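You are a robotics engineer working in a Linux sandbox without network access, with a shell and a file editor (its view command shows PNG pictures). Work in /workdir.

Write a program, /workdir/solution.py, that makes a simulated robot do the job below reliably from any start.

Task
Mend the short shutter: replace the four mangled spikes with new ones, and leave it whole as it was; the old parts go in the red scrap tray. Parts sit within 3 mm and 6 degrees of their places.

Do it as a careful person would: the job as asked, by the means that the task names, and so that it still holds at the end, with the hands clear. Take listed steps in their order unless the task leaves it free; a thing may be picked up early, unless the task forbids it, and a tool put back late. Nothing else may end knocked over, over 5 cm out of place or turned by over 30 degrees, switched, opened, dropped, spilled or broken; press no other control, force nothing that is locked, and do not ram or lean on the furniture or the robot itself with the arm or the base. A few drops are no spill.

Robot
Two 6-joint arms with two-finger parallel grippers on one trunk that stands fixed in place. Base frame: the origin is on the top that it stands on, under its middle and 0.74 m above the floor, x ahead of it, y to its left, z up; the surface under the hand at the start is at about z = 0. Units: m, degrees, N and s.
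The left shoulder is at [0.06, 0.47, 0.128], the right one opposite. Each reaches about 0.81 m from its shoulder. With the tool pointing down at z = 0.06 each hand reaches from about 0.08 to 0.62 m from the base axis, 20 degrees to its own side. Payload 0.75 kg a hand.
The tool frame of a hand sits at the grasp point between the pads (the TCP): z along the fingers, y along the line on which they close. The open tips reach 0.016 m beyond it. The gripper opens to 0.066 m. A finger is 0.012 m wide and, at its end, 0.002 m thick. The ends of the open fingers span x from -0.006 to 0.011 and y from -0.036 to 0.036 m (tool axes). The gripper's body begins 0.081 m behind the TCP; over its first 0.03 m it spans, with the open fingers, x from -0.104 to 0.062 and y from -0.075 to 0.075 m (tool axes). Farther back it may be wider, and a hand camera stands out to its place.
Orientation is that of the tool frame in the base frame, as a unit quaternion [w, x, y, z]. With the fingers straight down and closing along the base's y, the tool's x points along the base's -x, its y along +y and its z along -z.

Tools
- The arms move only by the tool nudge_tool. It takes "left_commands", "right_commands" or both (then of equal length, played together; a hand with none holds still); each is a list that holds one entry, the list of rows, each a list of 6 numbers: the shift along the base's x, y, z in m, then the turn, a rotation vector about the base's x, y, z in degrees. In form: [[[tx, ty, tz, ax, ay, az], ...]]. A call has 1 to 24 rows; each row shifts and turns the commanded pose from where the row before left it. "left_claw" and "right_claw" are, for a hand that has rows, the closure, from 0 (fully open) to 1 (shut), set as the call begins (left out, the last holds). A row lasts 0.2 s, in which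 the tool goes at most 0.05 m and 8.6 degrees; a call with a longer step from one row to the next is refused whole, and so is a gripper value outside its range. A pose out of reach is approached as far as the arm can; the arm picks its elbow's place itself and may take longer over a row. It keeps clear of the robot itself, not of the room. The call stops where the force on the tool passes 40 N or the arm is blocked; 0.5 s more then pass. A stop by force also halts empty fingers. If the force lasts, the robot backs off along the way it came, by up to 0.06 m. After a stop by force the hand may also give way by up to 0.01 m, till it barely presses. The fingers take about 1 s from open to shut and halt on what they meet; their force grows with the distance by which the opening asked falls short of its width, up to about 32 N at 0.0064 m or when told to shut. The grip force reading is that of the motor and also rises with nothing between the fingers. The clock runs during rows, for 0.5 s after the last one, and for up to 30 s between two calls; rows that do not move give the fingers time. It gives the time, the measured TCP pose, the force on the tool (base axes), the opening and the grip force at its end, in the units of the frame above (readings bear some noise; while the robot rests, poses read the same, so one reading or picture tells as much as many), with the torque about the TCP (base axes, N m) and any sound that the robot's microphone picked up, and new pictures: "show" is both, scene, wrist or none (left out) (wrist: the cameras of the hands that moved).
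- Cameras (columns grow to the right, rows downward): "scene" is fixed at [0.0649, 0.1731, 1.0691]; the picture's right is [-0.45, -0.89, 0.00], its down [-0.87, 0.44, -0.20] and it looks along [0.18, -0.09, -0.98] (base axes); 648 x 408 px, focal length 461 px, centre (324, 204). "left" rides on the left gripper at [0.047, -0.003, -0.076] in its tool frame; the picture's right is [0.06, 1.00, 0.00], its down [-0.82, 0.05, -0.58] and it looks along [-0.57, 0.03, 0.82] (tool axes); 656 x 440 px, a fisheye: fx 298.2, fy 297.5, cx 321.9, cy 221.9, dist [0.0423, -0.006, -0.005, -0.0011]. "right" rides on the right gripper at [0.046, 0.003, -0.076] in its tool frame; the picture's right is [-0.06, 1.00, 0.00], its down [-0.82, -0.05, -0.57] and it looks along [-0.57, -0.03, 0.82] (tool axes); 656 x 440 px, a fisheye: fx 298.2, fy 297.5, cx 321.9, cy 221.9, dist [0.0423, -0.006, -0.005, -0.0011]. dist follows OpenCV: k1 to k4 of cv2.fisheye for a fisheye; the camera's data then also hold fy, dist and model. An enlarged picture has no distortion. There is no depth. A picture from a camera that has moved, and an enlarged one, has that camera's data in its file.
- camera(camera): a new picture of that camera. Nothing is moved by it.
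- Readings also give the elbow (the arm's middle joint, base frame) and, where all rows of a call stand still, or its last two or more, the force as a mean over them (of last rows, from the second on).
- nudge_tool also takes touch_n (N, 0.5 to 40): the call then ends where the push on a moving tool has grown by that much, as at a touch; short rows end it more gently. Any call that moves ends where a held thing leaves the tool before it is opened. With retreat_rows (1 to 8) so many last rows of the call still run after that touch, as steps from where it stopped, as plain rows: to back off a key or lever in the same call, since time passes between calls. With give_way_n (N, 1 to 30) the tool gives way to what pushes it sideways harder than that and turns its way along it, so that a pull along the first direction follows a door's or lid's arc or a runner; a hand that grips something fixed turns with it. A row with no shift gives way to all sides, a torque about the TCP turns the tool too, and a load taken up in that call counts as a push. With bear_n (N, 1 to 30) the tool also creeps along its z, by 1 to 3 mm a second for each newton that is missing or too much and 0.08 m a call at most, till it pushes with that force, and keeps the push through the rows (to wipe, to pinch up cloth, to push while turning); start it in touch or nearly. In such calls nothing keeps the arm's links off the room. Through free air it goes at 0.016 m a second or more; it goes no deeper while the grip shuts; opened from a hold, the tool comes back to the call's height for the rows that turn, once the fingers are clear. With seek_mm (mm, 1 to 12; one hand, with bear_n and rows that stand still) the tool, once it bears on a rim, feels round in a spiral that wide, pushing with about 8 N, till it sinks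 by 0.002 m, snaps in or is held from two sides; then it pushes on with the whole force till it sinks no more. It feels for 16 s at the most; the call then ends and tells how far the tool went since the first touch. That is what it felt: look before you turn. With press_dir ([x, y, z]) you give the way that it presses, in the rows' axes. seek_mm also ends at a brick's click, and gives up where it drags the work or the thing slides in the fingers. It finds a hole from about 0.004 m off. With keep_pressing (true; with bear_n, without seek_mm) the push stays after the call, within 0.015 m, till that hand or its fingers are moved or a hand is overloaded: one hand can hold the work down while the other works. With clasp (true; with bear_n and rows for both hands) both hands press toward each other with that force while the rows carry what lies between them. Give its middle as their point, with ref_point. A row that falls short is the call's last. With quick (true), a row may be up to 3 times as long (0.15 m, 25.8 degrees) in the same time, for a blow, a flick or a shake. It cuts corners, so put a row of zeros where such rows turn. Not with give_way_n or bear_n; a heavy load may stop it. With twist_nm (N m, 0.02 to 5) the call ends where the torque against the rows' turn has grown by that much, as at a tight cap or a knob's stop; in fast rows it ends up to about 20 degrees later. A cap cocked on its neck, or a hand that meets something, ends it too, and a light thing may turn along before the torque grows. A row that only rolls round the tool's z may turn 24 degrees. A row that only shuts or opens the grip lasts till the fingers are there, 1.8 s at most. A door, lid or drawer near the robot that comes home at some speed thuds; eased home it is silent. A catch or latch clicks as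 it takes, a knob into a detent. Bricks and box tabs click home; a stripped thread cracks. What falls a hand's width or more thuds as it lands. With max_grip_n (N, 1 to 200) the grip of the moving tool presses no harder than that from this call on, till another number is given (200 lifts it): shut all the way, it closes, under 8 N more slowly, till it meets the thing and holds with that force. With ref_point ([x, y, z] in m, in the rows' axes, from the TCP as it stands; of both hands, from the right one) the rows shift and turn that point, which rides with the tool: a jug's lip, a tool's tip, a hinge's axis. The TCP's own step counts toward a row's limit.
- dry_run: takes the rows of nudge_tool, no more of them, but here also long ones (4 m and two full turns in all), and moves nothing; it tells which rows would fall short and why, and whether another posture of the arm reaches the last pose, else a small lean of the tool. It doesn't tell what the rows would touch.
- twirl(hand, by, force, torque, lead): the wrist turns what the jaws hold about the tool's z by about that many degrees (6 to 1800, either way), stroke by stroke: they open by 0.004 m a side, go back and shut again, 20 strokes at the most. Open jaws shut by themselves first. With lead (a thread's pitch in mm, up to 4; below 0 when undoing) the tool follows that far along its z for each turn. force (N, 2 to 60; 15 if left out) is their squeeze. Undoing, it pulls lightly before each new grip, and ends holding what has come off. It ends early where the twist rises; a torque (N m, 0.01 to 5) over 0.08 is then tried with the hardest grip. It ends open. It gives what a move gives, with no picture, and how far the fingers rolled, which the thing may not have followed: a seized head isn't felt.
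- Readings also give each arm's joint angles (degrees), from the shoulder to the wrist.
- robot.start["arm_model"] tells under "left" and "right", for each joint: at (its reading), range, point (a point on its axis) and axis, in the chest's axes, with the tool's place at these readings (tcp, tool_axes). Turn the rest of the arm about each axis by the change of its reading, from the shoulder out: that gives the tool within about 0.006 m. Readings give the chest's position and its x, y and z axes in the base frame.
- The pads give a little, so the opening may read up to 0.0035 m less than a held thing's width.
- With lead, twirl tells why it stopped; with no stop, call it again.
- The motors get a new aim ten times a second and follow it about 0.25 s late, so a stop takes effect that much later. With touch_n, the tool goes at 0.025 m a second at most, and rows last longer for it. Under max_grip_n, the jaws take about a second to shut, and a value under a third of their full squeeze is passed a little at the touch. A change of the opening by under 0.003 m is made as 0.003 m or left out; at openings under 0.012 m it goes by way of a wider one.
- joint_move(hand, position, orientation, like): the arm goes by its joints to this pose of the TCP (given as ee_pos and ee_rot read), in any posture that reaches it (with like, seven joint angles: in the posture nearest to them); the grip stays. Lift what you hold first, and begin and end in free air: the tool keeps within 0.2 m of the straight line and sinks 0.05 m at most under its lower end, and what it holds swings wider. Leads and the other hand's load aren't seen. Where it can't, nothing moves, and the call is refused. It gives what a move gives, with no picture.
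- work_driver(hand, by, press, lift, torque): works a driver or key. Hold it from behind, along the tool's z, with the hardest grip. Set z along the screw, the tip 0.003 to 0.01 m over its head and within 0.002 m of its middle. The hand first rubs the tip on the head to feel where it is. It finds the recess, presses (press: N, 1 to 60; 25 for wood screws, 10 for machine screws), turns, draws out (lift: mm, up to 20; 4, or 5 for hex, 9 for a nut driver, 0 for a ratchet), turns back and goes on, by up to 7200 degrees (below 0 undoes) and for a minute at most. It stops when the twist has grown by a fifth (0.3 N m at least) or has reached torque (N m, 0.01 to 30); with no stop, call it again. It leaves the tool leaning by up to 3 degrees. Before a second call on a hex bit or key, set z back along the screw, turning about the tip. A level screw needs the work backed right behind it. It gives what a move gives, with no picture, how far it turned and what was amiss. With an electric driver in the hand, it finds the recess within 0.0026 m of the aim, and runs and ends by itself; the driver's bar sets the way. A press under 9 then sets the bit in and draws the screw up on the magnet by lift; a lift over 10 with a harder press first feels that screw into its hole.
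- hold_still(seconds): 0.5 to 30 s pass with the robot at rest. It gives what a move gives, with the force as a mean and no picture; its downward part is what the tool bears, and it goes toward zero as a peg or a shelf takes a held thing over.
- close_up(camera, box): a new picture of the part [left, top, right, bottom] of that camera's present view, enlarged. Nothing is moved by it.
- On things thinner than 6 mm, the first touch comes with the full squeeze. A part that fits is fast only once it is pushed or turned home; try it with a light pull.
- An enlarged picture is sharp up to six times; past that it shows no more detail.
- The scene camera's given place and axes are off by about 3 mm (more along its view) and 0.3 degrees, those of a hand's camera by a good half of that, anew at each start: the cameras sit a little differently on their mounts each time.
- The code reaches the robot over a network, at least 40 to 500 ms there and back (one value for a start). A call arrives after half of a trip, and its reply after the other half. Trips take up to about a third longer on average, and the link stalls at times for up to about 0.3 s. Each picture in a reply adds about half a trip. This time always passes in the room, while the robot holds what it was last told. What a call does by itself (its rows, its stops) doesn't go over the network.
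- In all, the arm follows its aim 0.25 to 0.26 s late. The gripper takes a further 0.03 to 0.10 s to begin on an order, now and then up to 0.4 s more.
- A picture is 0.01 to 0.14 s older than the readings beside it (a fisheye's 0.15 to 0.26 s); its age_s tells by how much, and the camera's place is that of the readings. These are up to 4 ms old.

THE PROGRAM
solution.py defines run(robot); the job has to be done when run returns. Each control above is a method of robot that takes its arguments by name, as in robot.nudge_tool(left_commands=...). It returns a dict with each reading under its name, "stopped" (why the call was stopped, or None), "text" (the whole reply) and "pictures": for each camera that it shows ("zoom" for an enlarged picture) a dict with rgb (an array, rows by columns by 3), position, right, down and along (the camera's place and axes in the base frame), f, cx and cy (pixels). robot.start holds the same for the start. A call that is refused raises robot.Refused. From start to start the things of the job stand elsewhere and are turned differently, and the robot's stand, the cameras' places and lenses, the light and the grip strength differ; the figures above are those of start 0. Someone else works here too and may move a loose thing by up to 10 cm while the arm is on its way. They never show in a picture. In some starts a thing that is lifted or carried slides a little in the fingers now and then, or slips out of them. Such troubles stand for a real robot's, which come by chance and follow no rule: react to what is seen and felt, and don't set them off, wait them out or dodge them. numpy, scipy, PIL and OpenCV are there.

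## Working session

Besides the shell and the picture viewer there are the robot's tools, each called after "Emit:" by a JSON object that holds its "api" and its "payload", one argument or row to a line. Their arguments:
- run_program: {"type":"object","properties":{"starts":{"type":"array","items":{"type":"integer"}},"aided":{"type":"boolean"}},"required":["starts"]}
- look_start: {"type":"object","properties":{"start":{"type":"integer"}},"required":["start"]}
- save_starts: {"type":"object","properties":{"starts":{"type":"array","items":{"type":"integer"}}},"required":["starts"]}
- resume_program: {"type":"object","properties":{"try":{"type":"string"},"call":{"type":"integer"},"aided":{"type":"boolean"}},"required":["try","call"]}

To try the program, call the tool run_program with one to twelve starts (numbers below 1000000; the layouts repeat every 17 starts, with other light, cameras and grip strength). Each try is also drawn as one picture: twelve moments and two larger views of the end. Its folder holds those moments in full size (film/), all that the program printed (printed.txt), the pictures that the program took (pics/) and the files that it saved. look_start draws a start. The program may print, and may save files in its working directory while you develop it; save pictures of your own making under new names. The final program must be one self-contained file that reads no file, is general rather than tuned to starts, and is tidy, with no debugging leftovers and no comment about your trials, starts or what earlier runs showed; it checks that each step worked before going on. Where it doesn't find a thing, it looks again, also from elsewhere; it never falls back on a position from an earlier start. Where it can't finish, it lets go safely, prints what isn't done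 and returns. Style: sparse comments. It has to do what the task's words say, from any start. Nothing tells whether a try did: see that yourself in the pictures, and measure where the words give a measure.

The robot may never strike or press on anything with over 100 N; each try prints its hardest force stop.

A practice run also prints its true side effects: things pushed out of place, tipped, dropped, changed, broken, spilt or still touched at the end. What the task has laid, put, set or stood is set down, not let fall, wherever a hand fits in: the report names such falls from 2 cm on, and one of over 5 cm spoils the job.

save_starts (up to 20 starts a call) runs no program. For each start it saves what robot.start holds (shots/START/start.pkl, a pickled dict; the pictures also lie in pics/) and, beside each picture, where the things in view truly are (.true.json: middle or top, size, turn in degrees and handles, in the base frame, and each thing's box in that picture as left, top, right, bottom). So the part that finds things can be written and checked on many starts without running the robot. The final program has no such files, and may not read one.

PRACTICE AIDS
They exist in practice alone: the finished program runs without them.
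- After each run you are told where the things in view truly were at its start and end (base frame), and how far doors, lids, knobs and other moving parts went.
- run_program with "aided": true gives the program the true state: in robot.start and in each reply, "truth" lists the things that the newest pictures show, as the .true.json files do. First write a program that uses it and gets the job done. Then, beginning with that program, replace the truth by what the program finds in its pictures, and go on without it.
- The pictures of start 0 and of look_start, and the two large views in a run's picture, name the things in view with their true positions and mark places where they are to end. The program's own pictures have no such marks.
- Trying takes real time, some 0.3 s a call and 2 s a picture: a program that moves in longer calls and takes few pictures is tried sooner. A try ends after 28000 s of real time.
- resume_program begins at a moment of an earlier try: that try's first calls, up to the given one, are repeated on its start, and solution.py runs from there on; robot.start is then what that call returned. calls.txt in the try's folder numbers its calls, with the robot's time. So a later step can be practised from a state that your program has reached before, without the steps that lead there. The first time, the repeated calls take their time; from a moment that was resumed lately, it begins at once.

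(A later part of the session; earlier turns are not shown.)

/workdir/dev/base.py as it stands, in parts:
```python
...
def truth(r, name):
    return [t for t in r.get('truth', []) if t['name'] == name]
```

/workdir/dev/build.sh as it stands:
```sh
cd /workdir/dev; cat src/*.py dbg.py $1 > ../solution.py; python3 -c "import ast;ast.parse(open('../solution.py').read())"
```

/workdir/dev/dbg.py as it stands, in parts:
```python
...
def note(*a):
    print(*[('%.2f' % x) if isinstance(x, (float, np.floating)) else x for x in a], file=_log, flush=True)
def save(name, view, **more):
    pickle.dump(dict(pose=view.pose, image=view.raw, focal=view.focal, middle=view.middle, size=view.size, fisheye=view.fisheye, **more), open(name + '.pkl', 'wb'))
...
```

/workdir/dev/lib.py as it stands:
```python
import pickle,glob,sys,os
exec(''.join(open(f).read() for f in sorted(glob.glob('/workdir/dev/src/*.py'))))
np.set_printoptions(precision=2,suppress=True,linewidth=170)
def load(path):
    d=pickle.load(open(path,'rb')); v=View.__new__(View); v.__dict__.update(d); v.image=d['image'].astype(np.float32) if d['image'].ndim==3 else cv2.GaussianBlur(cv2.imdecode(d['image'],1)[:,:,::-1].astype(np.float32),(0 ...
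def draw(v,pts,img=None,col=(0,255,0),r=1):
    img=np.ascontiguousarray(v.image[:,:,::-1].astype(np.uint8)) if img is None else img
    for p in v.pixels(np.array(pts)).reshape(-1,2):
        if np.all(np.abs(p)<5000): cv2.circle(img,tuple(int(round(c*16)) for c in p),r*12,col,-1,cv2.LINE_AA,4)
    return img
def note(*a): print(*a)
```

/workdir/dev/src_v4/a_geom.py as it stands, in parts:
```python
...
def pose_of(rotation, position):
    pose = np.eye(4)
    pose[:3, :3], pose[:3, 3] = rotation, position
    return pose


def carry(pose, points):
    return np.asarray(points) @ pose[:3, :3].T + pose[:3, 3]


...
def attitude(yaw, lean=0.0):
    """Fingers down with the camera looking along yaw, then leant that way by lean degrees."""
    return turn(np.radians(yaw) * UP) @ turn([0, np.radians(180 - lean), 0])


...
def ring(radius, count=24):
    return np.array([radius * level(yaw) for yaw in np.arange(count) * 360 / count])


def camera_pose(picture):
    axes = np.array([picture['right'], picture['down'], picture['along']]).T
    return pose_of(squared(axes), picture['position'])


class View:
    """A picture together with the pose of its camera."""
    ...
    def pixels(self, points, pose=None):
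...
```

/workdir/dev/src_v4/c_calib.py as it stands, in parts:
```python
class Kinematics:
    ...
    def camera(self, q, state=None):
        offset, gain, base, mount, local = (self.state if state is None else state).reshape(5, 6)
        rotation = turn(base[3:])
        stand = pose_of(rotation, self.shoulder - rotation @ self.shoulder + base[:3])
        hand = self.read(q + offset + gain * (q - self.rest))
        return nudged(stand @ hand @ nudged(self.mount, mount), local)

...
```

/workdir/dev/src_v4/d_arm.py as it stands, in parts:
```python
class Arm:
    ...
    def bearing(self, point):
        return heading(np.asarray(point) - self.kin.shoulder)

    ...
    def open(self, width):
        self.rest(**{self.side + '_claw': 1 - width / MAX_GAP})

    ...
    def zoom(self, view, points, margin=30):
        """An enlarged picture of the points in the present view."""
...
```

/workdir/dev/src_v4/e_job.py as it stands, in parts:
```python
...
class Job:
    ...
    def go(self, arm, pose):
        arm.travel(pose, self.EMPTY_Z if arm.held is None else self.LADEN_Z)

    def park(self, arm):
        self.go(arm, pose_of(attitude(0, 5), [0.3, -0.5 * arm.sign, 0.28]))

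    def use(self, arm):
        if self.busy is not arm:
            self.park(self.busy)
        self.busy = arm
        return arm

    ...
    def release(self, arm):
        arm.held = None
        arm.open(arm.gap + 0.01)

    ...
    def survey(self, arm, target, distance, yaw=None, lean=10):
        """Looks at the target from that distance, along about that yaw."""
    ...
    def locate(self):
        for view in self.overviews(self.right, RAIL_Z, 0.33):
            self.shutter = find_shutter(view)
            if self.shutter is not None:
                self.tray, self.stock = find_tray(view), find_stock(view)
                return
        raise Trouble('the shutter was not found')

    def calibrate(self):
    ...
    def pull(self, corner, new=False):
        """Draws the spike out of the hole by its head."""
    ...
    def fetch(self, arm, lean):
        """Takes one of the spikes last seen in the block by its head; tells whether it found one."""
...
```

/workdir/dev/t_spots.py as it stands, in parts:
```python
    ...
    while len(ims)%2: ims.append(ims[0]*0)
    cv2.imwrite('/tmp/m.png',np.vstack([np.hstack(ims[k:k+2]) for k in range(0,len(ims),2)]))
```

```bash
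cd /workdir/dev; cat > exp4.py <<'EOF'


def run(robot):
    job = Job(robot)
    rng = np.random.default_rng(int(np.asarray(robot.start['pictures']['scene']['rgb'], np.int64).sum()))
    job.locate()
    while job.uncalibrated: job.calibrate()
    def drop(arm, where):
        job.go(arm, pose_of(attitude(arm.bearing(where) + rng.uniform(-30, 30), rng.uniform(5, 30)), where))
        job.release(arm); arm.open(0.04)
    sh = job.shutter
    places = [carry(sh, [rng.uniform(-0.08, 0.08), rng.uniform(0.0, 0.15), 0.195]), carry(sh, [rng.uniform(-0.12, 0.12), rng.uniform(0.15, 0.24), 0.195]),
              carry(sh, [rng.uniform(-0.1, 0.1), rng.uniform(0.22, 0.3), 0.195]), carry(sh, [rng.uniform(-0.14, 0.0), rng.uniform(-0.12, 0.1), 0.195])]
    for where in places:
        with suppress(Trouble):
            arm = job.use(job.left); arm.open(0.04)
            if job.fetch(arm, 25): drop(arm, where)
    for corner, where in (((-1, -1), carry(sh, [rng.uniform(-0.1, 0.1), rng.uniform(-0.26, -0.18), 0.195])), ((1, -1), carry(sh, [rng.uniform(-0.1, 0.1), rng.uniform(-0.15, -0.05), 0.195]))):
        with suppress(Trouble):
            job.pull(corner); drop(job.right, where)
    job.park(job.use(job.left))
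    r = robot.camera(camera='scene'); pic = r['pictures']['scene']
    save('after', View(pic, camera_pose(pic)), truth=r['truth'], shutter=sh)
    for k, t in enumerate(r['truth']):
        if t['name'].endswith(' spike') and t.get('tilt', 0) > 30:
            note('LYING', k, t)
            c = np.array(t['centre'])
            for n in range(2):
              with suppress(Trouble):
                arm = job.left if c[1] > sh[1, 3] - 0.05 else job.right
                arm.open(0.03)
                v = job.survey(arm, c + np.r_[rng.uniform(-0.01, 0.01, 2), 0], 0.19, arm.bearing(c) + 50 * n)
                z = arm.zoom(v, c + ring(0.06))
                save('w%02d_%d' % (k, n), v, truth=t, shutter=sh); save('z%02d_%d' % (k, n), z, truth=t, shutter=sh)
    job.park(job.busy)
EOF
sh build.sh exp4.py
```

```text
(no output)
```

Emit:
{"api": "run_program", "payload": {
  "starts": [50,51,52,53,54,55],
  "aided": true
}}

```text
start 50: the program ran to its end; ended at 254 s after 145 calls; force stops 0; side effects: worn spike was dropped, not set down; picture: runs/019_start50/film.png
truly, at the start (base frame, m): short shutter middle [0.348, 0.0, 0.067], turned -90.0 degrees; blue spike middle [0.188, 0.319, 0.045], turned -108.0 degrees; blue spike middle [0.235, 0.304, 0.045], turned -108.0 degrees; blue spike middle [0.285, 0.289, 0.045], turned -108.0 degrees; blue spike middle [0.337, 0.272, 0.045], turned -108.0 degrees; mangled spike middle [0.258, 0.14, 0.046], turned -90.0 degrees; mangled spike middle [0.438, 0.14, 0.046], turned -90.0 degrees; mangled spike middle [0.258, -0.14, 0.046], turned -90.0 degrees; mangled spike middle [0.438, -0.14, 0.046], turned -90.0 degrees; spike tray top [0.254, -0.31, 0.004], turned -104.0 degrees; drilled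 block middle [0.261, 0.296, 0.02], turned -108.0 degrees; red scrap tray middle [0.254, -0.31, 0.014], turned -104.0 degrees; flat brown box inner wall middle [0.303, 0.446, 0.002], turned to -0.0 degrees (shut 90.0, open 0.0); flat brown box wall top middle [0.303, 0.475, 0.002], turned to -0.0 degrees (shut 90.0, open 0.0); leaflet middle [0.639, 0.11, 0.133], turned -88.0 degrees; flat brown box front wall middle [0.303, 0.505, 0.002], turned to -0.0 degrees (shut 90.0, open 0.0)
truly, at the end (base frame, m): short shutter middle [0.348, 0.0, 0.067], turned -90.0 degrees; blue spike middle [0.185, 0.014, 0.007], turned -165.0 degrees; blue spike middle [0.292, 0.289, 0.045], turned -53.0 degrees; blue spike middle [0.342, 0.195, 0.077], turned -6.0 degrees; blue spike middle [0.285, 0.055, 0.07], turned 175.0 degrees; mangled spike middle [0.258, 0.14, 0.046], turned -90.0 degrees; mangled spike middle [0.438, 0.14, 0.046], turned -90.0 degrees; mangled spike middle [0.334, -0.315, 0.011], turned 164.0 degrees; mangled spike middle [0.411, -0.108, 0.069], turned -3.0 degrees; spike tray top [0.254, -0.31, 0.004], turned -104.0 degrees; thumb nut middle [0.288, -0.494, 0.008], turned -90.0 degrees; thumb nut middle [0.288, -0.552, 0.008], turned -90.0 degrees; thumb nut middle [0.288, -0.436, 0.008], turned -90.0 degrees; flat brown box front wall middle [0.303, 0.505, 0.002], turned to -0.0 degrees (shut 90.0, open 0.0); flat brown box wall top middle [0.303, 0.475, 0.002], turned to -0.0 degrees (shut 90.0, open 0.0); flat brown box inner wall middle [0.303, 0.446, 0.002], turned to -0.0 degrees (shut 90.0, open 0.0)
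truly, parts that move: flat brown box inner wall turns from 90 (shut) to 0 (open) degrees: -0 at the start, -0 to -0 on the way, -0 at the end; flat brown box wall top turns from 90 (shut) to 0 (open) degrees: -0 at the start, -0 to -0 on the way, -0 at the end; flat brown box front wall turns from 90 (shut) to 0 (open) degrees: -0 at the start, -0 to -0 on the way, -0 at the end; flat brown box left front ear turns from 90 (shut) to 0 (open) degrees: -0 at the start, -0 to -0 on the way, -0 at the end; flat brown box right front ear turns from 90 (shut) to 0 (open) degrees: -0 at the start, -0 to -0 on the way, -0 at the end

start 51: the program ran to its end; ended at 254 s after 152 calls; force stops 0; side effects: worn spike was dropped, not set down; picture: runs/019_start51/film.png
truly, at the start (base frame, m): short shutter middle [0.348, 0.1, 0.067], turned -90.0 degrees; blue spike middle [0.252, 0.382, 0.045], turned -94.0 degrees; blue spike middle [0.301, 0.378, 0.045], turned -94.0 degrees; blue spike middle [0.353, 0.374, 0.045], turned -94.0 degrees; blue spike middle [0.407, 0.37, 0.045], turned -94.0 degrees; mangled spike middle [0.258, 0.24, 0.046], turned -90.0 degrees; mangled spike middle [0.438, 0.24, 0.046], turned -90.0 degrees; mangled spike middle [0.258, -0.04, 0.046], turned -90.0 degrees; mangled spike middle [0.438, -0.04, 0.046], turned -90.0 degrees; spike tray top [0.325, -0.214, 0.004], turned -78.0 degrees; tank cover middle [0.433, -0.425, 0.02], turned -90.0 degrees; thumb nut middle [0.288, -0.452, 0.008], turned -90.0 degrees; thumb nut middle [0.288, -0.51, 0.008], turned -90.0 degrees; thumb nut middle [0.288, -0.394, 0.008], turned -90.0 degrees; paint tank middle [0.328, -0.645, 0.071], turned -90.0 degrees; thumb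 nut middle [0.288, -0.336, 0.008], turned -90.0 degrees
truly, at the end (base frame, m): short shutter middle [0.348, 0.1, 0.067], turned -90.0 degrees; blue spike middle [0.161, 0.076, 0.007], turned 134.0 degrees; blue spike middle [0.448, 0.34, 0.032], turned -92.0 degrees; blue spike middle [0.44, 0.41, 0.007], turned 86.0 degrees; blue spike middle [0.537, 0.213, 0.039], turned 24.0 degrees; mangled spike middle [0.258, 0.24, 0.046], turned -90.0 degrees; mangled spike middle [0.438, 0.24, 0.046], turned -90.0 degrees; mangled spike middle [0.38, -0.238, 0.024], turned -43.0 degrees; mangled spike middle [0.285, 0.013, 0.07], turned 160.0 degrees; spike tray top [0.325, -0.214, 0.004], turned -78.0 degrees; paint tank middle [0.328, -0.645, 0.071], turned -90.0 degrees; thumb nut middle [0.288, -0.51, 0.008], turned -90.0 degrees; thumb nut middle [0.288, -0.452, 0.008], turned -90.0 degrees; flat brown box inner wall middle [0.303, 0.546, 0.002], turned to -0.0 degrees (shut 90.0, open 0.0); flat brown box wall top middle [0.303, 0.575, 0.002], turned to -0.0 degrees (shut 90.0, open 0.0); thumb nut middle [0.288, -0.394, 0.008], turned -90.0 degrees
truly, parts that move: flat brown box inner wall turns from 90 (shut) to 0 (open) degrees: -0 at the start, -0 to -0 on the way, -0 at the end; flat brown box wall top turns from 90 (shut) to 0 (open) degrees: -0 at the start, -0 to -0 on the way, -0 at the end; flat brown box front wall turns from 90 (shut) to 0 (open) degrees: -0 at the start, -0 to -0 on the way, -0 at the end; flat brown box right front ear turns from 90 (shut) to 0 (open) degrees: -0 at the start, -0 to -0 on the way, -0 at the end; flat brown box left front ear turns from 90 (shut) to 0 (open) degrees: -0 at the start, -0 to -0 on the way, -0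 at the end

start 52: the program ran to its end; ended at 201 s after 112 calls; force stops 0; side effects: worn spike was dropped, not set down; picture: runs/019_start52/film.png
truly, at the start (base frame, m): short shutter middle [0.348, 0.15, 0.067], turned -90.0 degrees; blue spike middle [0.248, 0.493, 0.045], turned -112.0 degrees; blue spike middle [0.294, 0.475, 0.045], turned -112.0 degrees; blue spike middle [0.343, 0.456, 0.045], turned -112.0 degrees; blue spike middle [0.393, 0.436, 0.045], turned -112.0 degrees; mangled spike middle [0.258, 0.29, 0.046], turned -90.0 degrees; mangled spike middle [0.438, 0.29, 0.046], turned -90.0 degrees; mangled spike middle [0.258, 0.01, 0.046], turned -90.0 degrees; mangled spike middle [0.438, 0.01, 0.046], turned -90.0 degrees; spike tray top [0.41, -0.157, 0.004], turned -91.0 degrees; paint tank middle [0.328, -0.595, 0.071], turned -90.0 degrees; thumb nut middle [0.288, -0.46, 0.008], turned -90.0 degrees; tank cover middle [0.433, -0.375, 0.02], turned -90.0 degrees; thumb nut middle [0.288, -0.402, 0.008], turned -90.0 degrees; drilled block middle [0.32, 0.465, 0.02], turned -112.0 degrees; thumb nut middle [0.288, -0.344, 0.008], turned -90.0 degrees
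truly, at the end (base frame, m): short shutter middle [0.348, 0.15, 0.067], turned -90.0 degrees; blue spike middle [0.337, 0.419, 0.007], turned -110.0 degrees; blue spike middle [0.276, 0.169, 0.082], turned -82.0 degrees; blue spike middle [0.348, 0.455, 0.045], turned -112.0 degrees; blue spike middle [0.398, 0.432, 0.045], turned -112.0 degrees; mangled spike middle [0.258, 0.29, 0.046], turned -90.0 degrees; mangled spike middle [0.438, 0.29, 0.046], turned -90.0 degrees; mangled spike middle [0.277, -0.177, 0.007], turned -71.0 degrees; mangled spike middle [0.32, 0.01, 0.069], turned 75.0 degrees; spike tray top [0.41, -0.157, 0.004], turned -91.0 degrees; paint tank middle [0.328, -0.595, 0.071], turned -90.0 degrees; drilled block middle [0.325, 0.463, 0.02], turned -112.0 degrees; thumb nut middle [0.288, -0.46, 0.008], turned -90.0 degrees; flat brown box inner wall middle [0.303, 0.596, 0.002], turned to -0.0 degrees (shut 90.0, open 0.0); thumb nut middle [0.288, -0.402, 0.008], turned -90.0 degrees; flat brown box wall top middle [0.303, 0.625, 0.002], turned to -0.0 degrees (shut 90.0, open 0.0)
truly, parts that move: flat brown box inner wall turns from 90 (shut) to 0 (open) degrees: -0 at the start, -0 to -0 on the way, -0 at the end; flat brown box wall top turns from 90 (shut) to 0 (open) degrees: -0 at the start, -0 to -0 on the way, -0 at the end; flat brown box front wall turns from 90 (shut) to 0 (open) degrees: -0 at the start, -0 to -0 on the way, -0 at the end; flat brown box right front ear turns from 90 (shut) to 0 (open) degrees: -0 at the start, -0 to -0 on the way, -0 at the end; flat brown box left front ear turns from 90 (shut) to 0 (open) degrees: -0 at the start, -0 to -0 on the way, -0 at the end

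start 53: the program ran to its end; ended at 304 s after 154 calls; force stops 0; side effects: worn spike was dropped, not set down; picture: runs/019_start53/film.png
truly, at the start (base frame, m): short shutter middle [0.298, 0.15, 0.067], turned -90.0 degrees; blue spike middle [0.208, 0.439, 0.045], turned -65.0 degrees; blue spike middle [0.253, 0.459, 0.045], turned -65.0 degrees; blue spike middle [0.3, 0.481, 0.045], turned -65.0 degrees; blue spike middle [0.349, 0.504, 0.045], turned -65.0 degrees; mangled spike middle [0.208, 0.29, 0.046], turned -90.0 degrees; mangled spike middle [0.388, 0.29, 0.046], turned -90.0 degrees; mangled spike middle [0.208, 0.01, 0.046], turned -90.0 degrees; mangled spike middle [0.388, 0.01, 0.046], turned -90.0 degrees; spike tray top [0.326, -0.176, 0.004], turned -99.0 degrees; drilled block middle [0.277, 0.471, 0.02], turned -65.0 degrees; paint tank middle [0.278, -0.595, 0.071], turned -90.0 degrees; tank cover middle [0.383, -0.375, 0.02], turned -90.0 degrees; leaflet middle [0.592, -0.595, 0.133], turned -90.0 degrees; thumb nut middle [0.238, -0.46, 0.008], turned -90.0 degrees; thumb nut middle [0.238, -0.402, 0.008], turned -90.0 degrees
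truly, at the end (base frame, m): short shutter middle [0.298, 0.15, 0.067], turned -90.0 degrees; blue spike middle [0.112, 0.24, 0.007], turned -150.0 degrees; blue spike middle [0.394, 0.405, 0.007], turned 10.0 degrees; blue spike middle [0.268, 0.326, 0.081], turned 90.0 degrees; blue spike middle [0.291, 0.207, 0.08], turned 167.0 degrees; mangled spike middle [0.208, 0.29, 0.046], turned -90.0 degrees; mangled spike middle [0.388, 0.29, 0.046], turned -90.0 degrees; mangled spike middle [0.092, -0.203, 0.007], turned -53.0 degrees; mangled spike middle [0.346, 0.038, 0.074], turned -18.0 degrees; spike tray top [0.326, -0.176, 0.004], turned -99.0 degrees; paint tank middle [0.278, -0.595, 0.071], turned -90.0 degrees; drilled block middle [0.282, 0.475, 0.02], turned -64.0 degrees; thumb nut middle [0.238, -0.46, 0.008], turned -90.0 degrees; flat brown box inner wall middle [0.253, 0.596, 0.002], turned to -0.0 degrees (shut 90.0, open 0.0); thumb nut middle [0.238, -0.402, 0.008], turned -90.0 degrees; flat brown box wall top middle [0.253, 0.625, 0.002], turned to -0.0 degrees (shut 90.0, open 0.0)
truly, parts that move: flat brown box inner wall turns from 90 (shut) to 0 (open) degrees: -0 at the start, -0 to -0 on the way, -0 at the end; flat brown box wall top turns from 90 (shut) to 0 (open) degrees: -0 at the start, -0 to -0 on the way, -0 at the end; flat brown box front wall turns from 90 (shut) to 0 (open) degrees: -0 at the start, -0 to -0 on the way, -0 at the end; flat brown box right front ear turns from 90 (shut) to 0 (open) degrees: -0 at the start, -0 to -0 on the way, -0 at the end; flat brown box left front ear turns from 90 (shut) to 0 (open) degrees: -0 at the start, -0 to -0 on the way, -0 at the end

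start 54: the program ran to its end; ended at 266 s after 140 calls; force stops 0; side effects: none; picture: runs/019_start54/film.png
truly, at the start (base frame, m): short shutter middle [0.348, 0.1, 0.067], turned -90.0 degrees; blue spike middle [0.257, 0.407, 0.045], turned -103.0 degrees; blue spike middle [0.306, 0.396, 0.045], turned -103.0 degrees; blue spike middle [0.356, 0.384, 0.045], turned -103.0 degrees; blue spike middle [0.409, 0.371, 0.045], turned -103.0 degrees; mangled spike middle [0.258, 0.24, 0.046], turned -90.0 degrees; mangled spike middle [0.438, 0.24, 0.046], turned -90.0 degrees; mangled spike middle [0.258, -0.04, 0.046], turned -90.0 degrees; mangled spike middle [0.438, -0.04, 0.046], turned -90.0 degrees; spike tray top [0.269, -0.203, 0.004], turned -84.0 degrees; tank cover middle [0.433, -0.425, 0.02], turned -90.0 degrees; thumb nut middle [0.288, -0.452, 0.008], turned -90.0 degrees; thumb nut middle [0.288, -0.51, 0.008], turned -90.0 degrees; thumb nut middle [0.288, -0.394, 0.008], turned -90.0 degrees; paint tank middle [0.328, -0.645, 0.071], turned -90.0 degrees; thumb nut middle [0.288, -0.336, 0.008], turned -90.0 degrees
truly, at the end (base frame, m): short shutter middle [0.348, 0.1, 0.067], turned -90.0 degrees; blue spike middle [0.297, -0.036, 0.074], turned 28.0 degrees; blue spike middle [0.177, 0.467, 0.007], turned 178.0 degrees; blue spike middle [0.358, 0.33, 0.007], turned -93.0 degrees; blue spike middle [0.374, 0.145, 0.077], turned -122.0 degrees; mangled spike middle [0.258, 0.24, 0.046], turned -90.0 degrees; mangled spike middle [0.438, 0.24, 0.046], turned -90.0 degrees; mangled spike middle [0.258, -0.04, 0.046], turned -90.0 degrees; mangled spike middle [0.285, -0.008, 0.074], turned -166.0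 degrees; spike tray top [0.269, -0.203, 0.004], turned -84.0 degrees; paint tank middle [0.328, -0.645, 0.071], turned -90.0 degrees; thumb nut middle [0.288, -0.51, 0.008], turned -90.0 degrees; thumb nut middle [0.288, -0.452, 0.008], turned -90.0 degrees; flat brown box inner wall middle [0.303, 0.546, 0.002], turned to -0.0 degrees (shut 90.0, open 0.0); drilled block middle [0.335, 0.389, 0.02], turned -104.0 degrees; flat brown box wall top middle [0.303, 0.575, 0.002], turned to -0.0 degrees (shut 90.0, open 0.0)
truly, parts that move: flat brown box inner wall turns from 90 (shut) to 0 (open) degrees: -0 at the start, -0 to -0 on the way, -0 at the end; flat brown box wall top turns from 90 (shut) to 0 (open) degrees: -0 at the start, -0 to -0 on the way, -0 at the end; flat brown box front wall turns from 90 (shut) to 0 (open) degrees: -0 at the start, -0 to -0 on the way, -0 at the end; flat brown box left front ear turns from 90 (shut) to 0 (open) degrees: -0 at the start, -0 to -0 on the way, -0 at the end; flat brown box right front ear turns from 90 (shut) to 0 (open) degrees: -0 at the start, -0 to -0 on the way, -0 at the end; flat brown box left side turns from 90 (shut) to 0 (open) degrees: -0 at the start, -0 to -0 on the way, -0 at the end

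start 55: the program ran to its end; ended at 292 s after 144 calls; force stops 0; side effects: worn spike was dropped, not set down; picture: runs/019_start55/film.png
truly, at the start (base frame, m): short shutter middle [0.348, 0.0, 0.067], turned -90.0 degrees; blue spike middle [0.187, 0.33, 0.045], turned -89.0 degrees; blue spike middle [0.236, 0.331, 0.045], turned -89.0 degrees; blue spike middle [0.288, 0.333, 0.045], turned -89.0 degrees; blue spike middle [0.343, 0.334, 0.045], turned -89.0 degrees; mangled spike middle [0.258, 0.14, 0.046], turned -90.0 degrees; mangled spike middle [0.438, 0.14, 0.046], turned -90.0 degrees; mangled spike middle [0.258, -0.14, 0.046], turned -90.0 degrees; mangled spike middle [0.438, -0.14, 0.046], turned -90.0 degrees; spike tray top [0.296, -0.314, 0.004], turned -95.0 degrees; drilled block middle [0.264, 0.332, 0.02], turned -89.0 degrees; flat brown box inner wall middle [0.303, 0.446, 0.002], turned to -0.0 degrees (shut 90.0, open 0.0); flat brown box wall top middle [0.303, 0.475, 0.002], turned to -0.0 degrees (shut 90.0, open 0.0); flat brown box front wall middle [0.303, 0.505, 0.002], turned to -0.0 degrees (shut 90.0, open 0.0); leaflet middle [0.602, -0.046, 0.133], turned -90.0 degrees; flat brown box right front ear middle [0.416, 0.506, 0.002], turned to -0.0 degrees (shut 90.0, open 0.0)
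truly, at the end (base frame, m): short shutter middle [0.349, 0.0, 0.067], turned -90.0 degrees; blue spike middle [0.077, 0.001, 0.007], turned 46.0 degrees; blue spike middle [0.324, 0.259, 0.007], turned 112.0 degrees; blue spike middle [0.397, 0.008, 0.075], turned -162.0 degrees; mangled spike middle [0.258, 0.14, 0.046], turned -90.0 degrees; mangled spike middle [0.438, 0.14, 0.046], turned -90.0 degrees; mangled spike middle [0.363, -0.243, 0.007], turned 86.0 degrees; mangled spike middle [0.291, -0.096, 0.082], turned -75.0 degrees; spike tray top [0.296, -0.314, 0.004], turned -95.0 degrees; thumb nut middle [0.288, -0.494, 0.008], turned -90.0 degrees; thumb nut middle [0.288, -0.552, 0.008], turned -90.0 degrees; thumb nut middle [0.288, -0.436, 0.008], turned -90.0 degrees; flat brown box front wall middle [0.303, 0.505, 0.002], turned to -0.0 degrees (shut 90.0, open 0.0); flat brown box wall top middle [0.303, 0.475, 0.002], turned to -0.0 degrees (shut 90.0, open 0.0); thumb nut middle [0.288, -0.61, 0.008], turned -90.0 degrees; flat brown box inner wall middle [0.303, 0.446, 0.002], turned to -0.0 degrees (shut 90.0, open 0.0)
truly, parts that move: flat brown box inner wall turns from 90 (shut) to 0 (open) degrees: -0 at the start, -0 to -0 on the way, -0 at the end; flat brown box wall top turns from 90 (shut) to 0 (open) degrees: -0 at the start, -0 to -0 on the way, -0 at the end; flat brown box front wall turns from 90 (shut) to 0 (open) degrees: -0 at the start, -0 to -0 on the way, -0 at the end; flat brown box right front ear turns from 90 (shut) to 0 (open) degrees: -0 at the start, -0 to -0 on the way, -0 at the end; flat brown box left front ear turns from 90 (shut) to 0 (open) degrees: -0 at the start, -0 to -0 on the way, -0 at the end
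```

```bash
cd /workdir/dev; cat > t_ly0.py <<'EOF'
from lib import *
fs=sorted(glob.glob('../runs/019*/z*_0.pkl'))
ims=[]
for f in fs:
    v=load(f); im=cv2.resize(np.clip(v.image[:,:,::-1]*1.15,0,255).astype(np.uint8),(330,330),interpolation=cv2.INTER_AREA)
    cv2.putText(im,f[17:19]+' '+f[20:23]+' %s t%d z%d'%(v.truth['name'][0],v.truth['tilt'],1000*v.truth['centre'][2]),(3,14),0,0.5,(0,255,255),1); ims.append(im)
print(len(ims), v.size, v.truth)
while len(ims)%5: ims.append(ims[0]*0)
rows=[np.hstack(ims[k:k+5]) for k in range(0,len(ims),5)]
cv2.imwrite('/tmp/m.png',np.vstack(rows[:3])); cv2.imwrite('/tmp/m2.png',np.vstack(rows[3:]))
EOF
python3 t_ly0.py; ls ../runs/019_start50
```

```text
31 [656 656] {'name': 'mangled spike', 'centre': [0.291, -0.096, 0.082], 'size': [0.019, 0.019, 0.082], 'yaw': -75.0, 'tilt': 82, 'foot_top_z': [0.062, 0.101]}
after.pkl
calls.txt
film
film.png
log.txt
pics
printed.txt
solution.py
v001_s.pkl
v002_l.pkl
v003_l.pkl
v004_l.pkl
v005_r.pkl
v006_r.pkl
v007_r.pkl
v008_l.pkl
v009_z.pkl
v010_l.pkl
v011_z.pkl
v012_l.pkl
v013_z.pkl
v014_l.pkl
v015_z.pkl
v016_r.pkl
v017_z.pkl
v018_r.pkl
v019_z.pkl
v020_l.pkl
v021_z.pkl
v022_l.pkl
v023_z.pkl
v024_l.pkl
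v025_z.pkl
v026_l.pkl
v027_z.pkl
v028_l.pkl
v029_z.pkl
v030_l.pkl
v031_z.pkl
v032_r.pkl
v033_z.pkl
v034_r.pkl
v035_z.pkl
v036_r.pkl
v037_z.pkl
v038_r.pkl
v039_z.pkl
w01_0.pkl
w01_1.pkl
w03_0.pkl
w03_1.pkl
w04_0.pkl
w04_1.pkl
w07_0.pkl
w07_1.pkl
w08_0.pkl
w08_1.pkl
z01_0.pkl
z01_1.pkl
z03_0.pkl
z03_1.pkl
z04_0.pkl
z04_1.pkl
z07_0.pkl
z07_1.pkl
z08_0.pkl
z08_1.pkl
```

View /tmp/m.png

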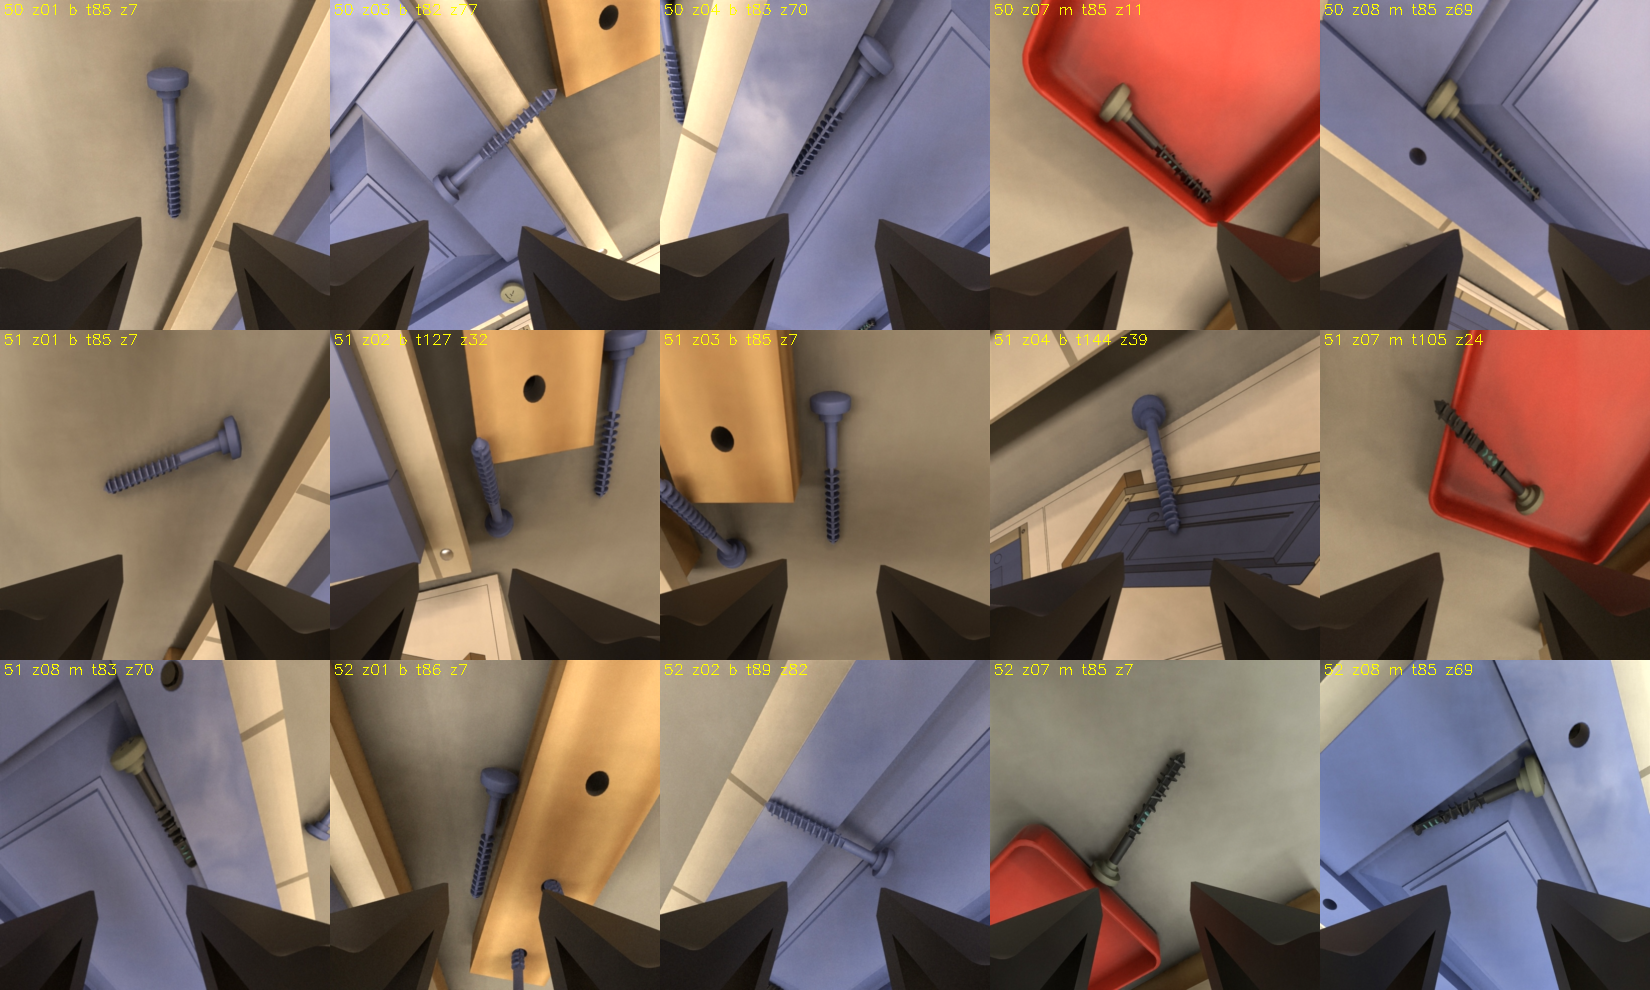

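View /tmp/m2.png

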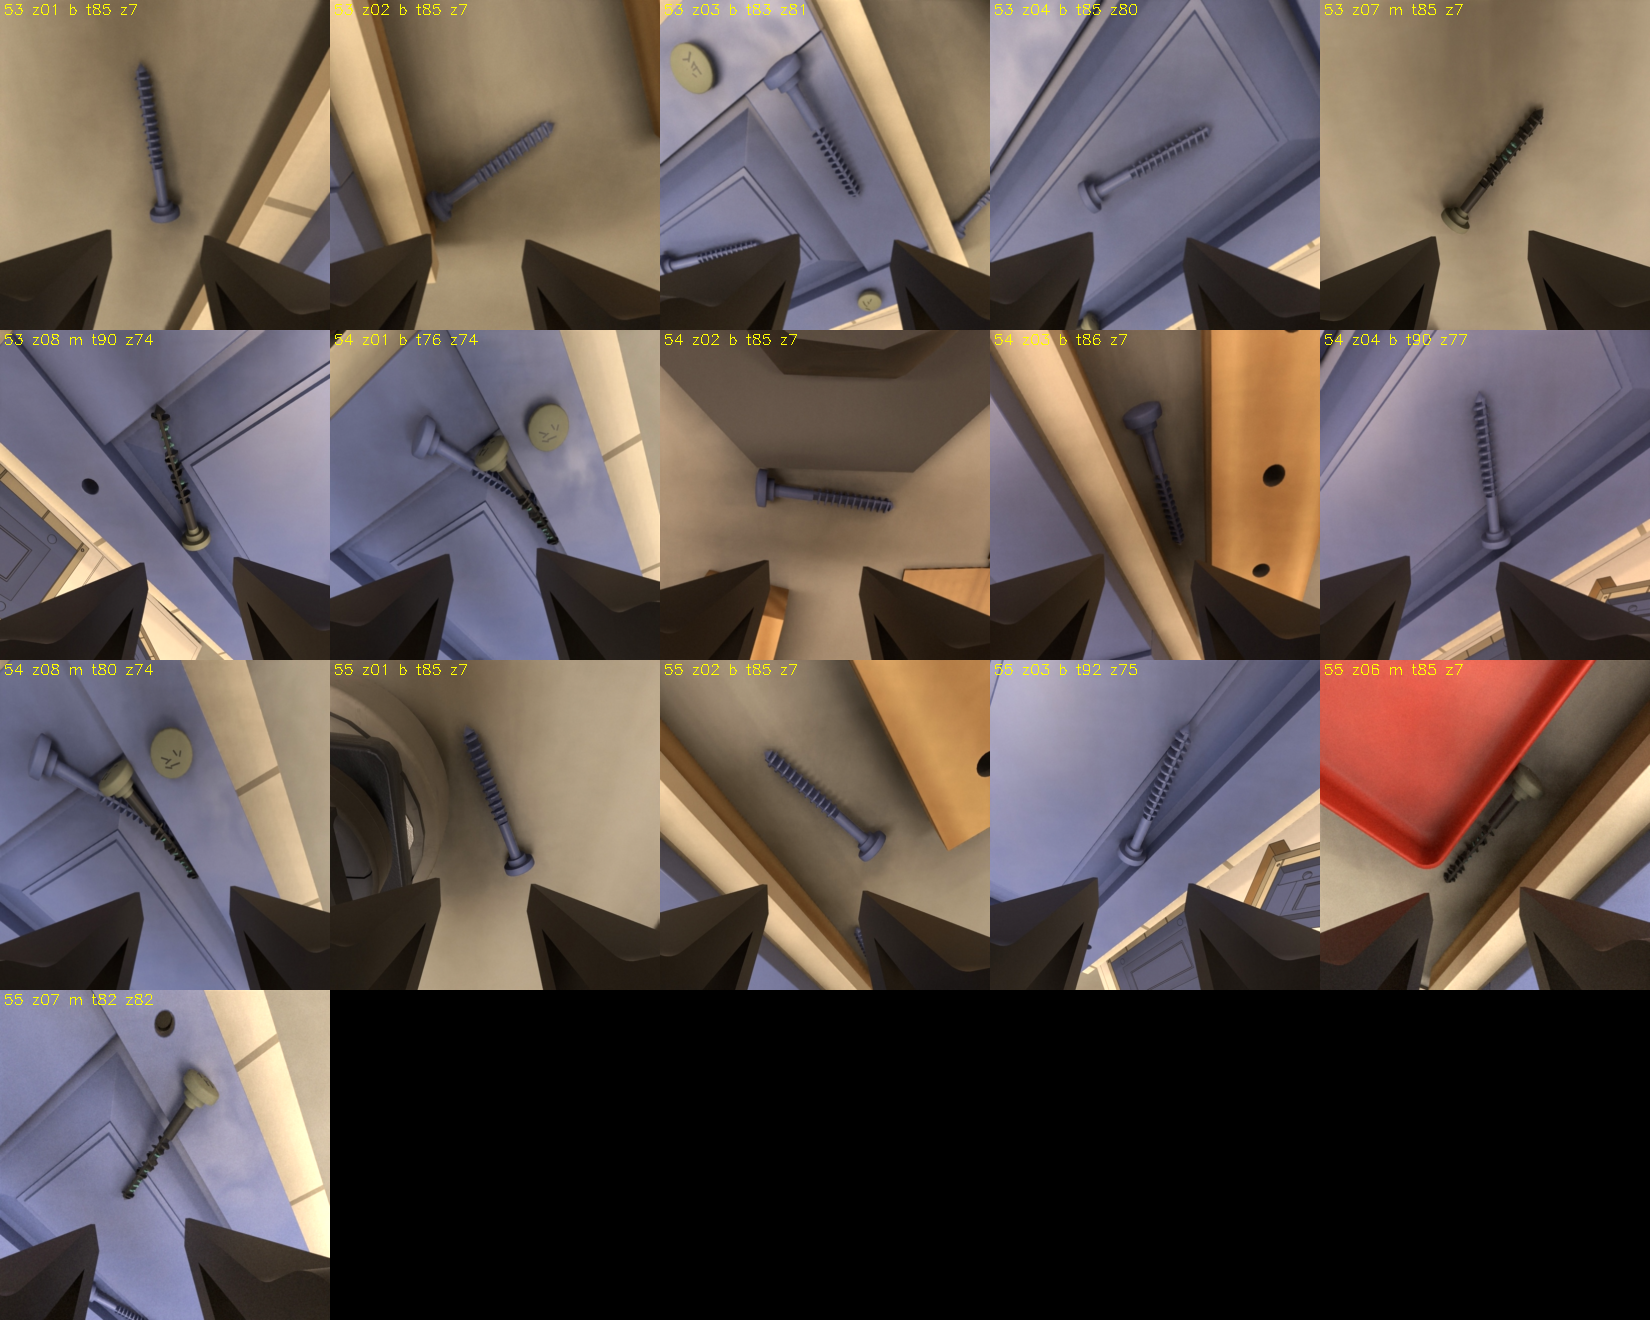

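```bash
cd /workdir/dev; for s in 50 51 52 53 54 55; do tail -1 ../runs/019_start$s/calls.txt | cut -c1-100; done; cat > exp5.py <<'EOF'


def run(robot):
    r = robot.camera(camera='scene'); pic = r['pictures']['scene']
    view = View(pic, camera_pose(pic))
    for i, x in enumerate((0.2, 0.44)):
        for j, y in enumerate((-0.3, -0.06, 0.18, 0.42)):
            c = view.pixels(np.array([x, y, 0.03]))
            half = 80
            c = np.clip(c, half, view.size - half)
            z = robot.close_up(camera='scene', box=[int(v) for v in (*(c - half), *(c + half))])['pictures']['zoom']
            save('s%d%d' % (i, j), View(z, view.pose), truth=r['truth'], place=np.array([x, y, 0.03]))
EOF
sh build.sh exp5.py
```

```text
145 254.2 s nudge_tool
152 253.7 s nudge_tool
112 201.3 s nudge_tool
154 303.5 s nudge_tool
140 265.4 s nudge_tool
144 292.3 s nudge_tool
```

Emit:
{"api": "resume_program", "payload": {
  "try": "019_start53",
  "call": 154,
  "aided": true
}}

```text
start 53: the program ran to its end; ended at 309 s after 9 calls; force stops 0; side effects: worn spike was dropped, not set down; picture: runs/020_start53/film.png
truly, at the start (base frame, m): short shutter middle [0.298, 0.15, 0.067], turned -90.0 degrees; blue spike middle [0.208, 0.439, 0.045], turned -65.0 degrees; blue spike middle [0.253, 0.459, 0.045], turned -65.0 degrees; blue spike middle [0.3, 0.481, 0.045], turned -65.0 degrees; blue spike middle [0.349, 0.504, 0.045], turned -65.0 degrees; mangled spike middle [0.208, 0.29, 0.046], turned -90.0 degrees; mangled spike middle [0.388, 0.29, 0.046], turned -90.0 degrees; mangled spike middle [0.208, 0.01, 0.046], turned -90.0 degrees; mangled spike middle [0.388, 0.01, 0.046], turned -90.0 degrees; spike tray top [0.326,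 -0.176, 0.004], turned -99.0 degrees; drilled block middle [0.277, 0.471, 0.02], turned -65.0 degrees; paint tank middle [0.278, -0.595, 0.071], turned -90.0 degrees; tank cover middle [0.383, -0.375, 0.02], turned -90.0 degrees; leaflet middle [0.592, -0.595, 0.133], turned -90.0 degrees; thumb nut middle [0.238, -0.46, 0.008], turned -90.0 degrees; thumb nut middle [0.238, -0.402, 0.008], turned -90.0 degrees
truly, at the end (base frame, m): short shutter middle [0.298, 0.15, 0.067], turned -90.0 degrees; blue spike middle [0.112, 0.24, 0.007], turned -150.0 degrees; blue spike middle [0.394, 0.405, 0.007], turned 10.0 degrees; blue spike middle [0.268, 0.326, 0.081], turned 90.0 degrees; blue spike middle [0.291, 0.207, 0.08], turned 167.0 degrees; mangled spike middle [0.208, 0.29, 0.046], turned -90.0 degrees; mangled spike middle [0.388, 0.29, 0.046], turned -90.0 degrees; mangled spike middle [0.092, -0.203, 0.007], turned -53.0 degrees; mangled spike middle [0.346, 0.038, 0.074], turned -18.0 degrees; spike tray top [0.326, -0.176, 0.004], turned -99.0 degrees; paint tank middle [0.278, -0.595, 0.071], turned -90.0 degrees; drilled block middle [0.282, 0.475, 0.02], turned -64.0 degrees; thumb nut middle [0.238, -0.46, 0.008], turned -90.0 degrees; flat brown box inner wall middle [0.253, 0.596, 0.002], turned to -0.0 degrees (shut 90.0, open 0.0); thumb nut middle [0.238, -0.402, 0.008], turned -90.0 degrees; flat brown box wall top middle [0.253, 0.625, 0.002], turned to -0.0 degrees (shut 90.0, open 0.0)
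truly, parts that move: flat brown box inner wall turns from 90 (shut) to 0 (open) degrees: -0 at the start, -0 to -0 on the way, -0 at the end; flat brown box wall top turns from 90 (shut) to 0 (open) degrees: -0 at the start, -0 to -0 on the way, -0 at the end; flat brown box front wall turns from 90 (shut) to 0 (open) degrees: -0 at the start, -0 to -0 on the way, -0 at the end; flat brown box right front ear turns from 90 (shut) to 0 (open) degrees: -0 at the start, -0 to -0 on the way, -0 at the end; flat brown box left front ear turns from 90 (shut) to 0 (open) degrees: -0 at the start, -0 to -0 on the way, -0 at the end
```

Emit:
{"api": "resume_program", "payload": {
  "try": "019_start55",
  "call": 144,
  "aided": true
}}

```text
start 55: the program ran to its end; ended at 299 s after 9 calls; force stops 0; side effects: worn spike was dropped, not set down; picture: runs/021_start55/film.png
truly, at the start (base frame, m): short shutter middle [0.348, 0.0, 0.067], turned -90.0 degrees; blue spike middle [0.187, 0.33, 0.045], turned -89.0 degrees; blue spike middle [0.236, 0.331, 0.045], turned -89.0 degrees; blue spike middle [0.288, 0.333, 0.045], turned -89.0 degrees; blue spike middle [0.343, 0.334, 0.045], turned -89.0 degrees; mangled spike middle [0.258, 0.14, 0.046], turned -90.0 degrees; mangled spike middle [0.438, 0.14, 0.046], turned -90.0 degrees; mangled spike middle [0.258, -0.14, 0.046], turned -90.0 degrees; mangled spike middle [0.438, -0.14, 0.046], turned -90.0 degrees; spike tray top [0.296, -0.314, 0.004], turned -95.0 degrees; drilled block middle [0.264, 0.332, 0.02], turned -89.0 degrees; flat brown box inner wall middle [0.303, 0.446, 0.002], turned to -0.0 degrees (shut 90.0, open 0.0); flat brown box wall top middle [0.303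, 0.475, 0.002], turned to -0.0 degrees (shut 90.0, open 0.0); flat brown box front wall middle [0.303, 0.505, 0.002], turned to -0.0 degrees (shut 90.0, open 0.0); leaflet middle [0.602, -0.046, 0.133], turned -90.0 degrees; flat brown box right front ear middle [0.416, 0.506, 0.002], turned to -0.0 degrees (shut 90.0, open 0.0)
truly, at the end (base frame, m): short shutter middle [0.349, 0.0, 0.067], turned -90.0 degrees; blue spike middle [0.077, 0.001, 0.007], turned 46.0 degrees; blue spike middle [0.324, 0.259, 0.007], turned 112.0 degrees; blue spike middle [0.454, 0.223, 0.007], turned 83.0 degrees; blue spike middle [0.397, 0.008, 0.075], turned -162.0 degrees; mangled spike middle [0.258, 0.14, 0.046], turned -90.0 degrees; mangled spike middle [0.438, 0.14, 0.046], turned -90.0 degrees; mangled spike middle [0.363, -0.243, 0.007], turned 86.0 degrees; mangled spike middle [0.291, -0.096, 0.082], turned -75.0 degrees; spike tray top [0.296, -0.314, 0.004], turned -95.0 degrees; thumb nut middle [0.288, -0.494, 0.008], turned -90.0 degrees; thumb nut middle [0.288, -0.552, 0.008], turned -90.0 degrees; thumb nut middle [0.288, -0.436, 0.008], turned -90.0 degrees; flat brown box front wall middle [0.303, 0.505, 0.002], turned to -0.0 degrees (shut 90.0, open 0.0); flat brown box wall top middle [0.303, 0.475, 0.002], turned to -0.0 degrees (shut 90.0, open 0.0); thumb nut middle [0.288, -0.61, 0.008], turned -90.0 degrees
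truly, parts that move: flat brown box inner wall turns from 90 (shut) to 0 (open) degrees: -0 at the start, -0 to -0 on the way, -0 at the end; flat brown box wall top turns from 90 (shut) to 0 (open) degrees: -0 at the start, -0 to -0 on the way, -0 at the end; flat brown box front wall turns from 90 (shut) to 0 (open) degrees: -0 at the start, -0 to -0 on the way, -0 at the end; flat brown box right front ear turns from 90 (shut) to 0 (open) degrees: -0 at the start, -0 to -0 on the way, -0 at the end; flat brown box left front ear turns from 90 (shut) to 0 (open) degrees: -0 at the start, -0 to -0 on the way, -0 at the end
```

Emit:
{"api": "resume_program", "payload": {
  "try": "019_start50",
  "call": 145,
  "aided": true
}}

```text
start 50: the program ran to its end; ended at 258 s after 9 calls; force stops 0; side effects: worn spike was dropped, not set down; picture: runs/022_start50/film.png
truly, at the start (base frame, m): short shutter middle [0.348, 0.0, 0.067], turned -90.0 degrees; blue spike middle [0.188, 0.319, 0.045], turned -108.0 degrees; blue spike middle [0.235, 0.304, 0.045], turned -108.0 degrees; blue spike middle [0.285, 0.289, 0.045], turned -108.0 degrees; blue spike middle [0.337, 0.272, 0.045], turned -108.0 degrees; mangled spike middle [0.258, 0.14, 0.046], turned -90.0 degrees; mangled spike middle [0.438, 0.14, 0.046], turned -90.0 degrees; mangled spike middle [0.258, -0.14, 0.046], turned -90.0 degrees; mangled spike middle [0.438, -0.14, 0.046], turned -90.0 degrees; spike tray top [0.254, -0.31, 0.004], turned -104.0 degrees; drilled block middle [0.261, 0.296, 0.02], turned -108.0 degrees; red scrap tray middle [0.254, -0.31, 0.014], turned -104.0 degrees; flat brown box inner wall middle [0.303, 0.446, 0.002], turned to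 -0.0 degrees (shut 90.0, open 0.0); flat brown box wall top middle [0.303, 0.475, 0.002], turned to -0.0 degrees (shut 90.0, open 0.0); leaflet middle [0.639, 0.11, 0.133], turned -88.0 degrees; flat brown box front wall middle [0.303, 0.505, 0.002], turned to -0.0 degrees (shut 90.0, open 0.0)
truly, at the end (base frame, m): short shutter middle [0.348, 0.0, 0.067], turned -90.0 degrees; blue spike middle [0.185, 0.014, 0.007], turned -165.0 degrees; blue spike middle [0.292, 0.289, 0.045], turned -53.0 degrees; blue spike middle [0.342, 0.195, 0.077], turned -6.0 degrees; blue spike middle [0.285, 0.055, 0.07], turned 175.0 degrees; mangled spike middle [0.258, 0.14, 0.046], turned -90.0 degrees; mangled spike middle [0.438, 0.14, 0.046], turned -90.0 degrees; mangled spike middle [0.334, -0.315, 0.011], turned 164.0 degrees; mangled spike middle [0.411, -0.108, 0.069], turned -3.0 degrees; spike tray top [0.254, -0.31, 0.004], turned -104.0 degrees; thumb nut middle [0.288, -0.494, 0.008], turned -90.0 degrees; thumb nut middle [0.288, -0.552, 0.008], turned -90.0 degrees; flat brown box front wall middle [0.303, 0.505, 0.002], turned to -0.0 degrees (shut 90.0, open 0.0); thumb nut middle [0.288, -0.436, 0.008], turned -90.0 degrees; flat brown box wall top middle [0.303, 0.475, 0.002], turned to -0.0 degrees (shut 90.0, open 0.0); flat brown box inner wall middle [0.303, 0.446, 0.002], turned to -0.0 degrees (shut 90.0, open 0.0)
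truly, parts that move: flat brown box inner wall turns from 90 (shut) to 0 (open) degrees: -0 at the start, -0 to -0 on the way, -0 at the end; flat brown box wall top turns from 90 (shut) to 0 (open) degrees: -0 at the start, -0 to -0 on the way, -0 at the end; flat brown box front wall turns from 90 (shut) to 0 (open) degrees: -0 at the start, -0 to -0 on the way, -0 at the end; flat brown box left front ear turns from 90 (shut) to 0 (open) degrees: -0 at the start, -0 to -0 on the way, -0 at the end; flat brown box right front ear turns from 90 (shut) to 0 (open) degrees: -0 at the start, -0 to -0 on the way, -0 at the end
```

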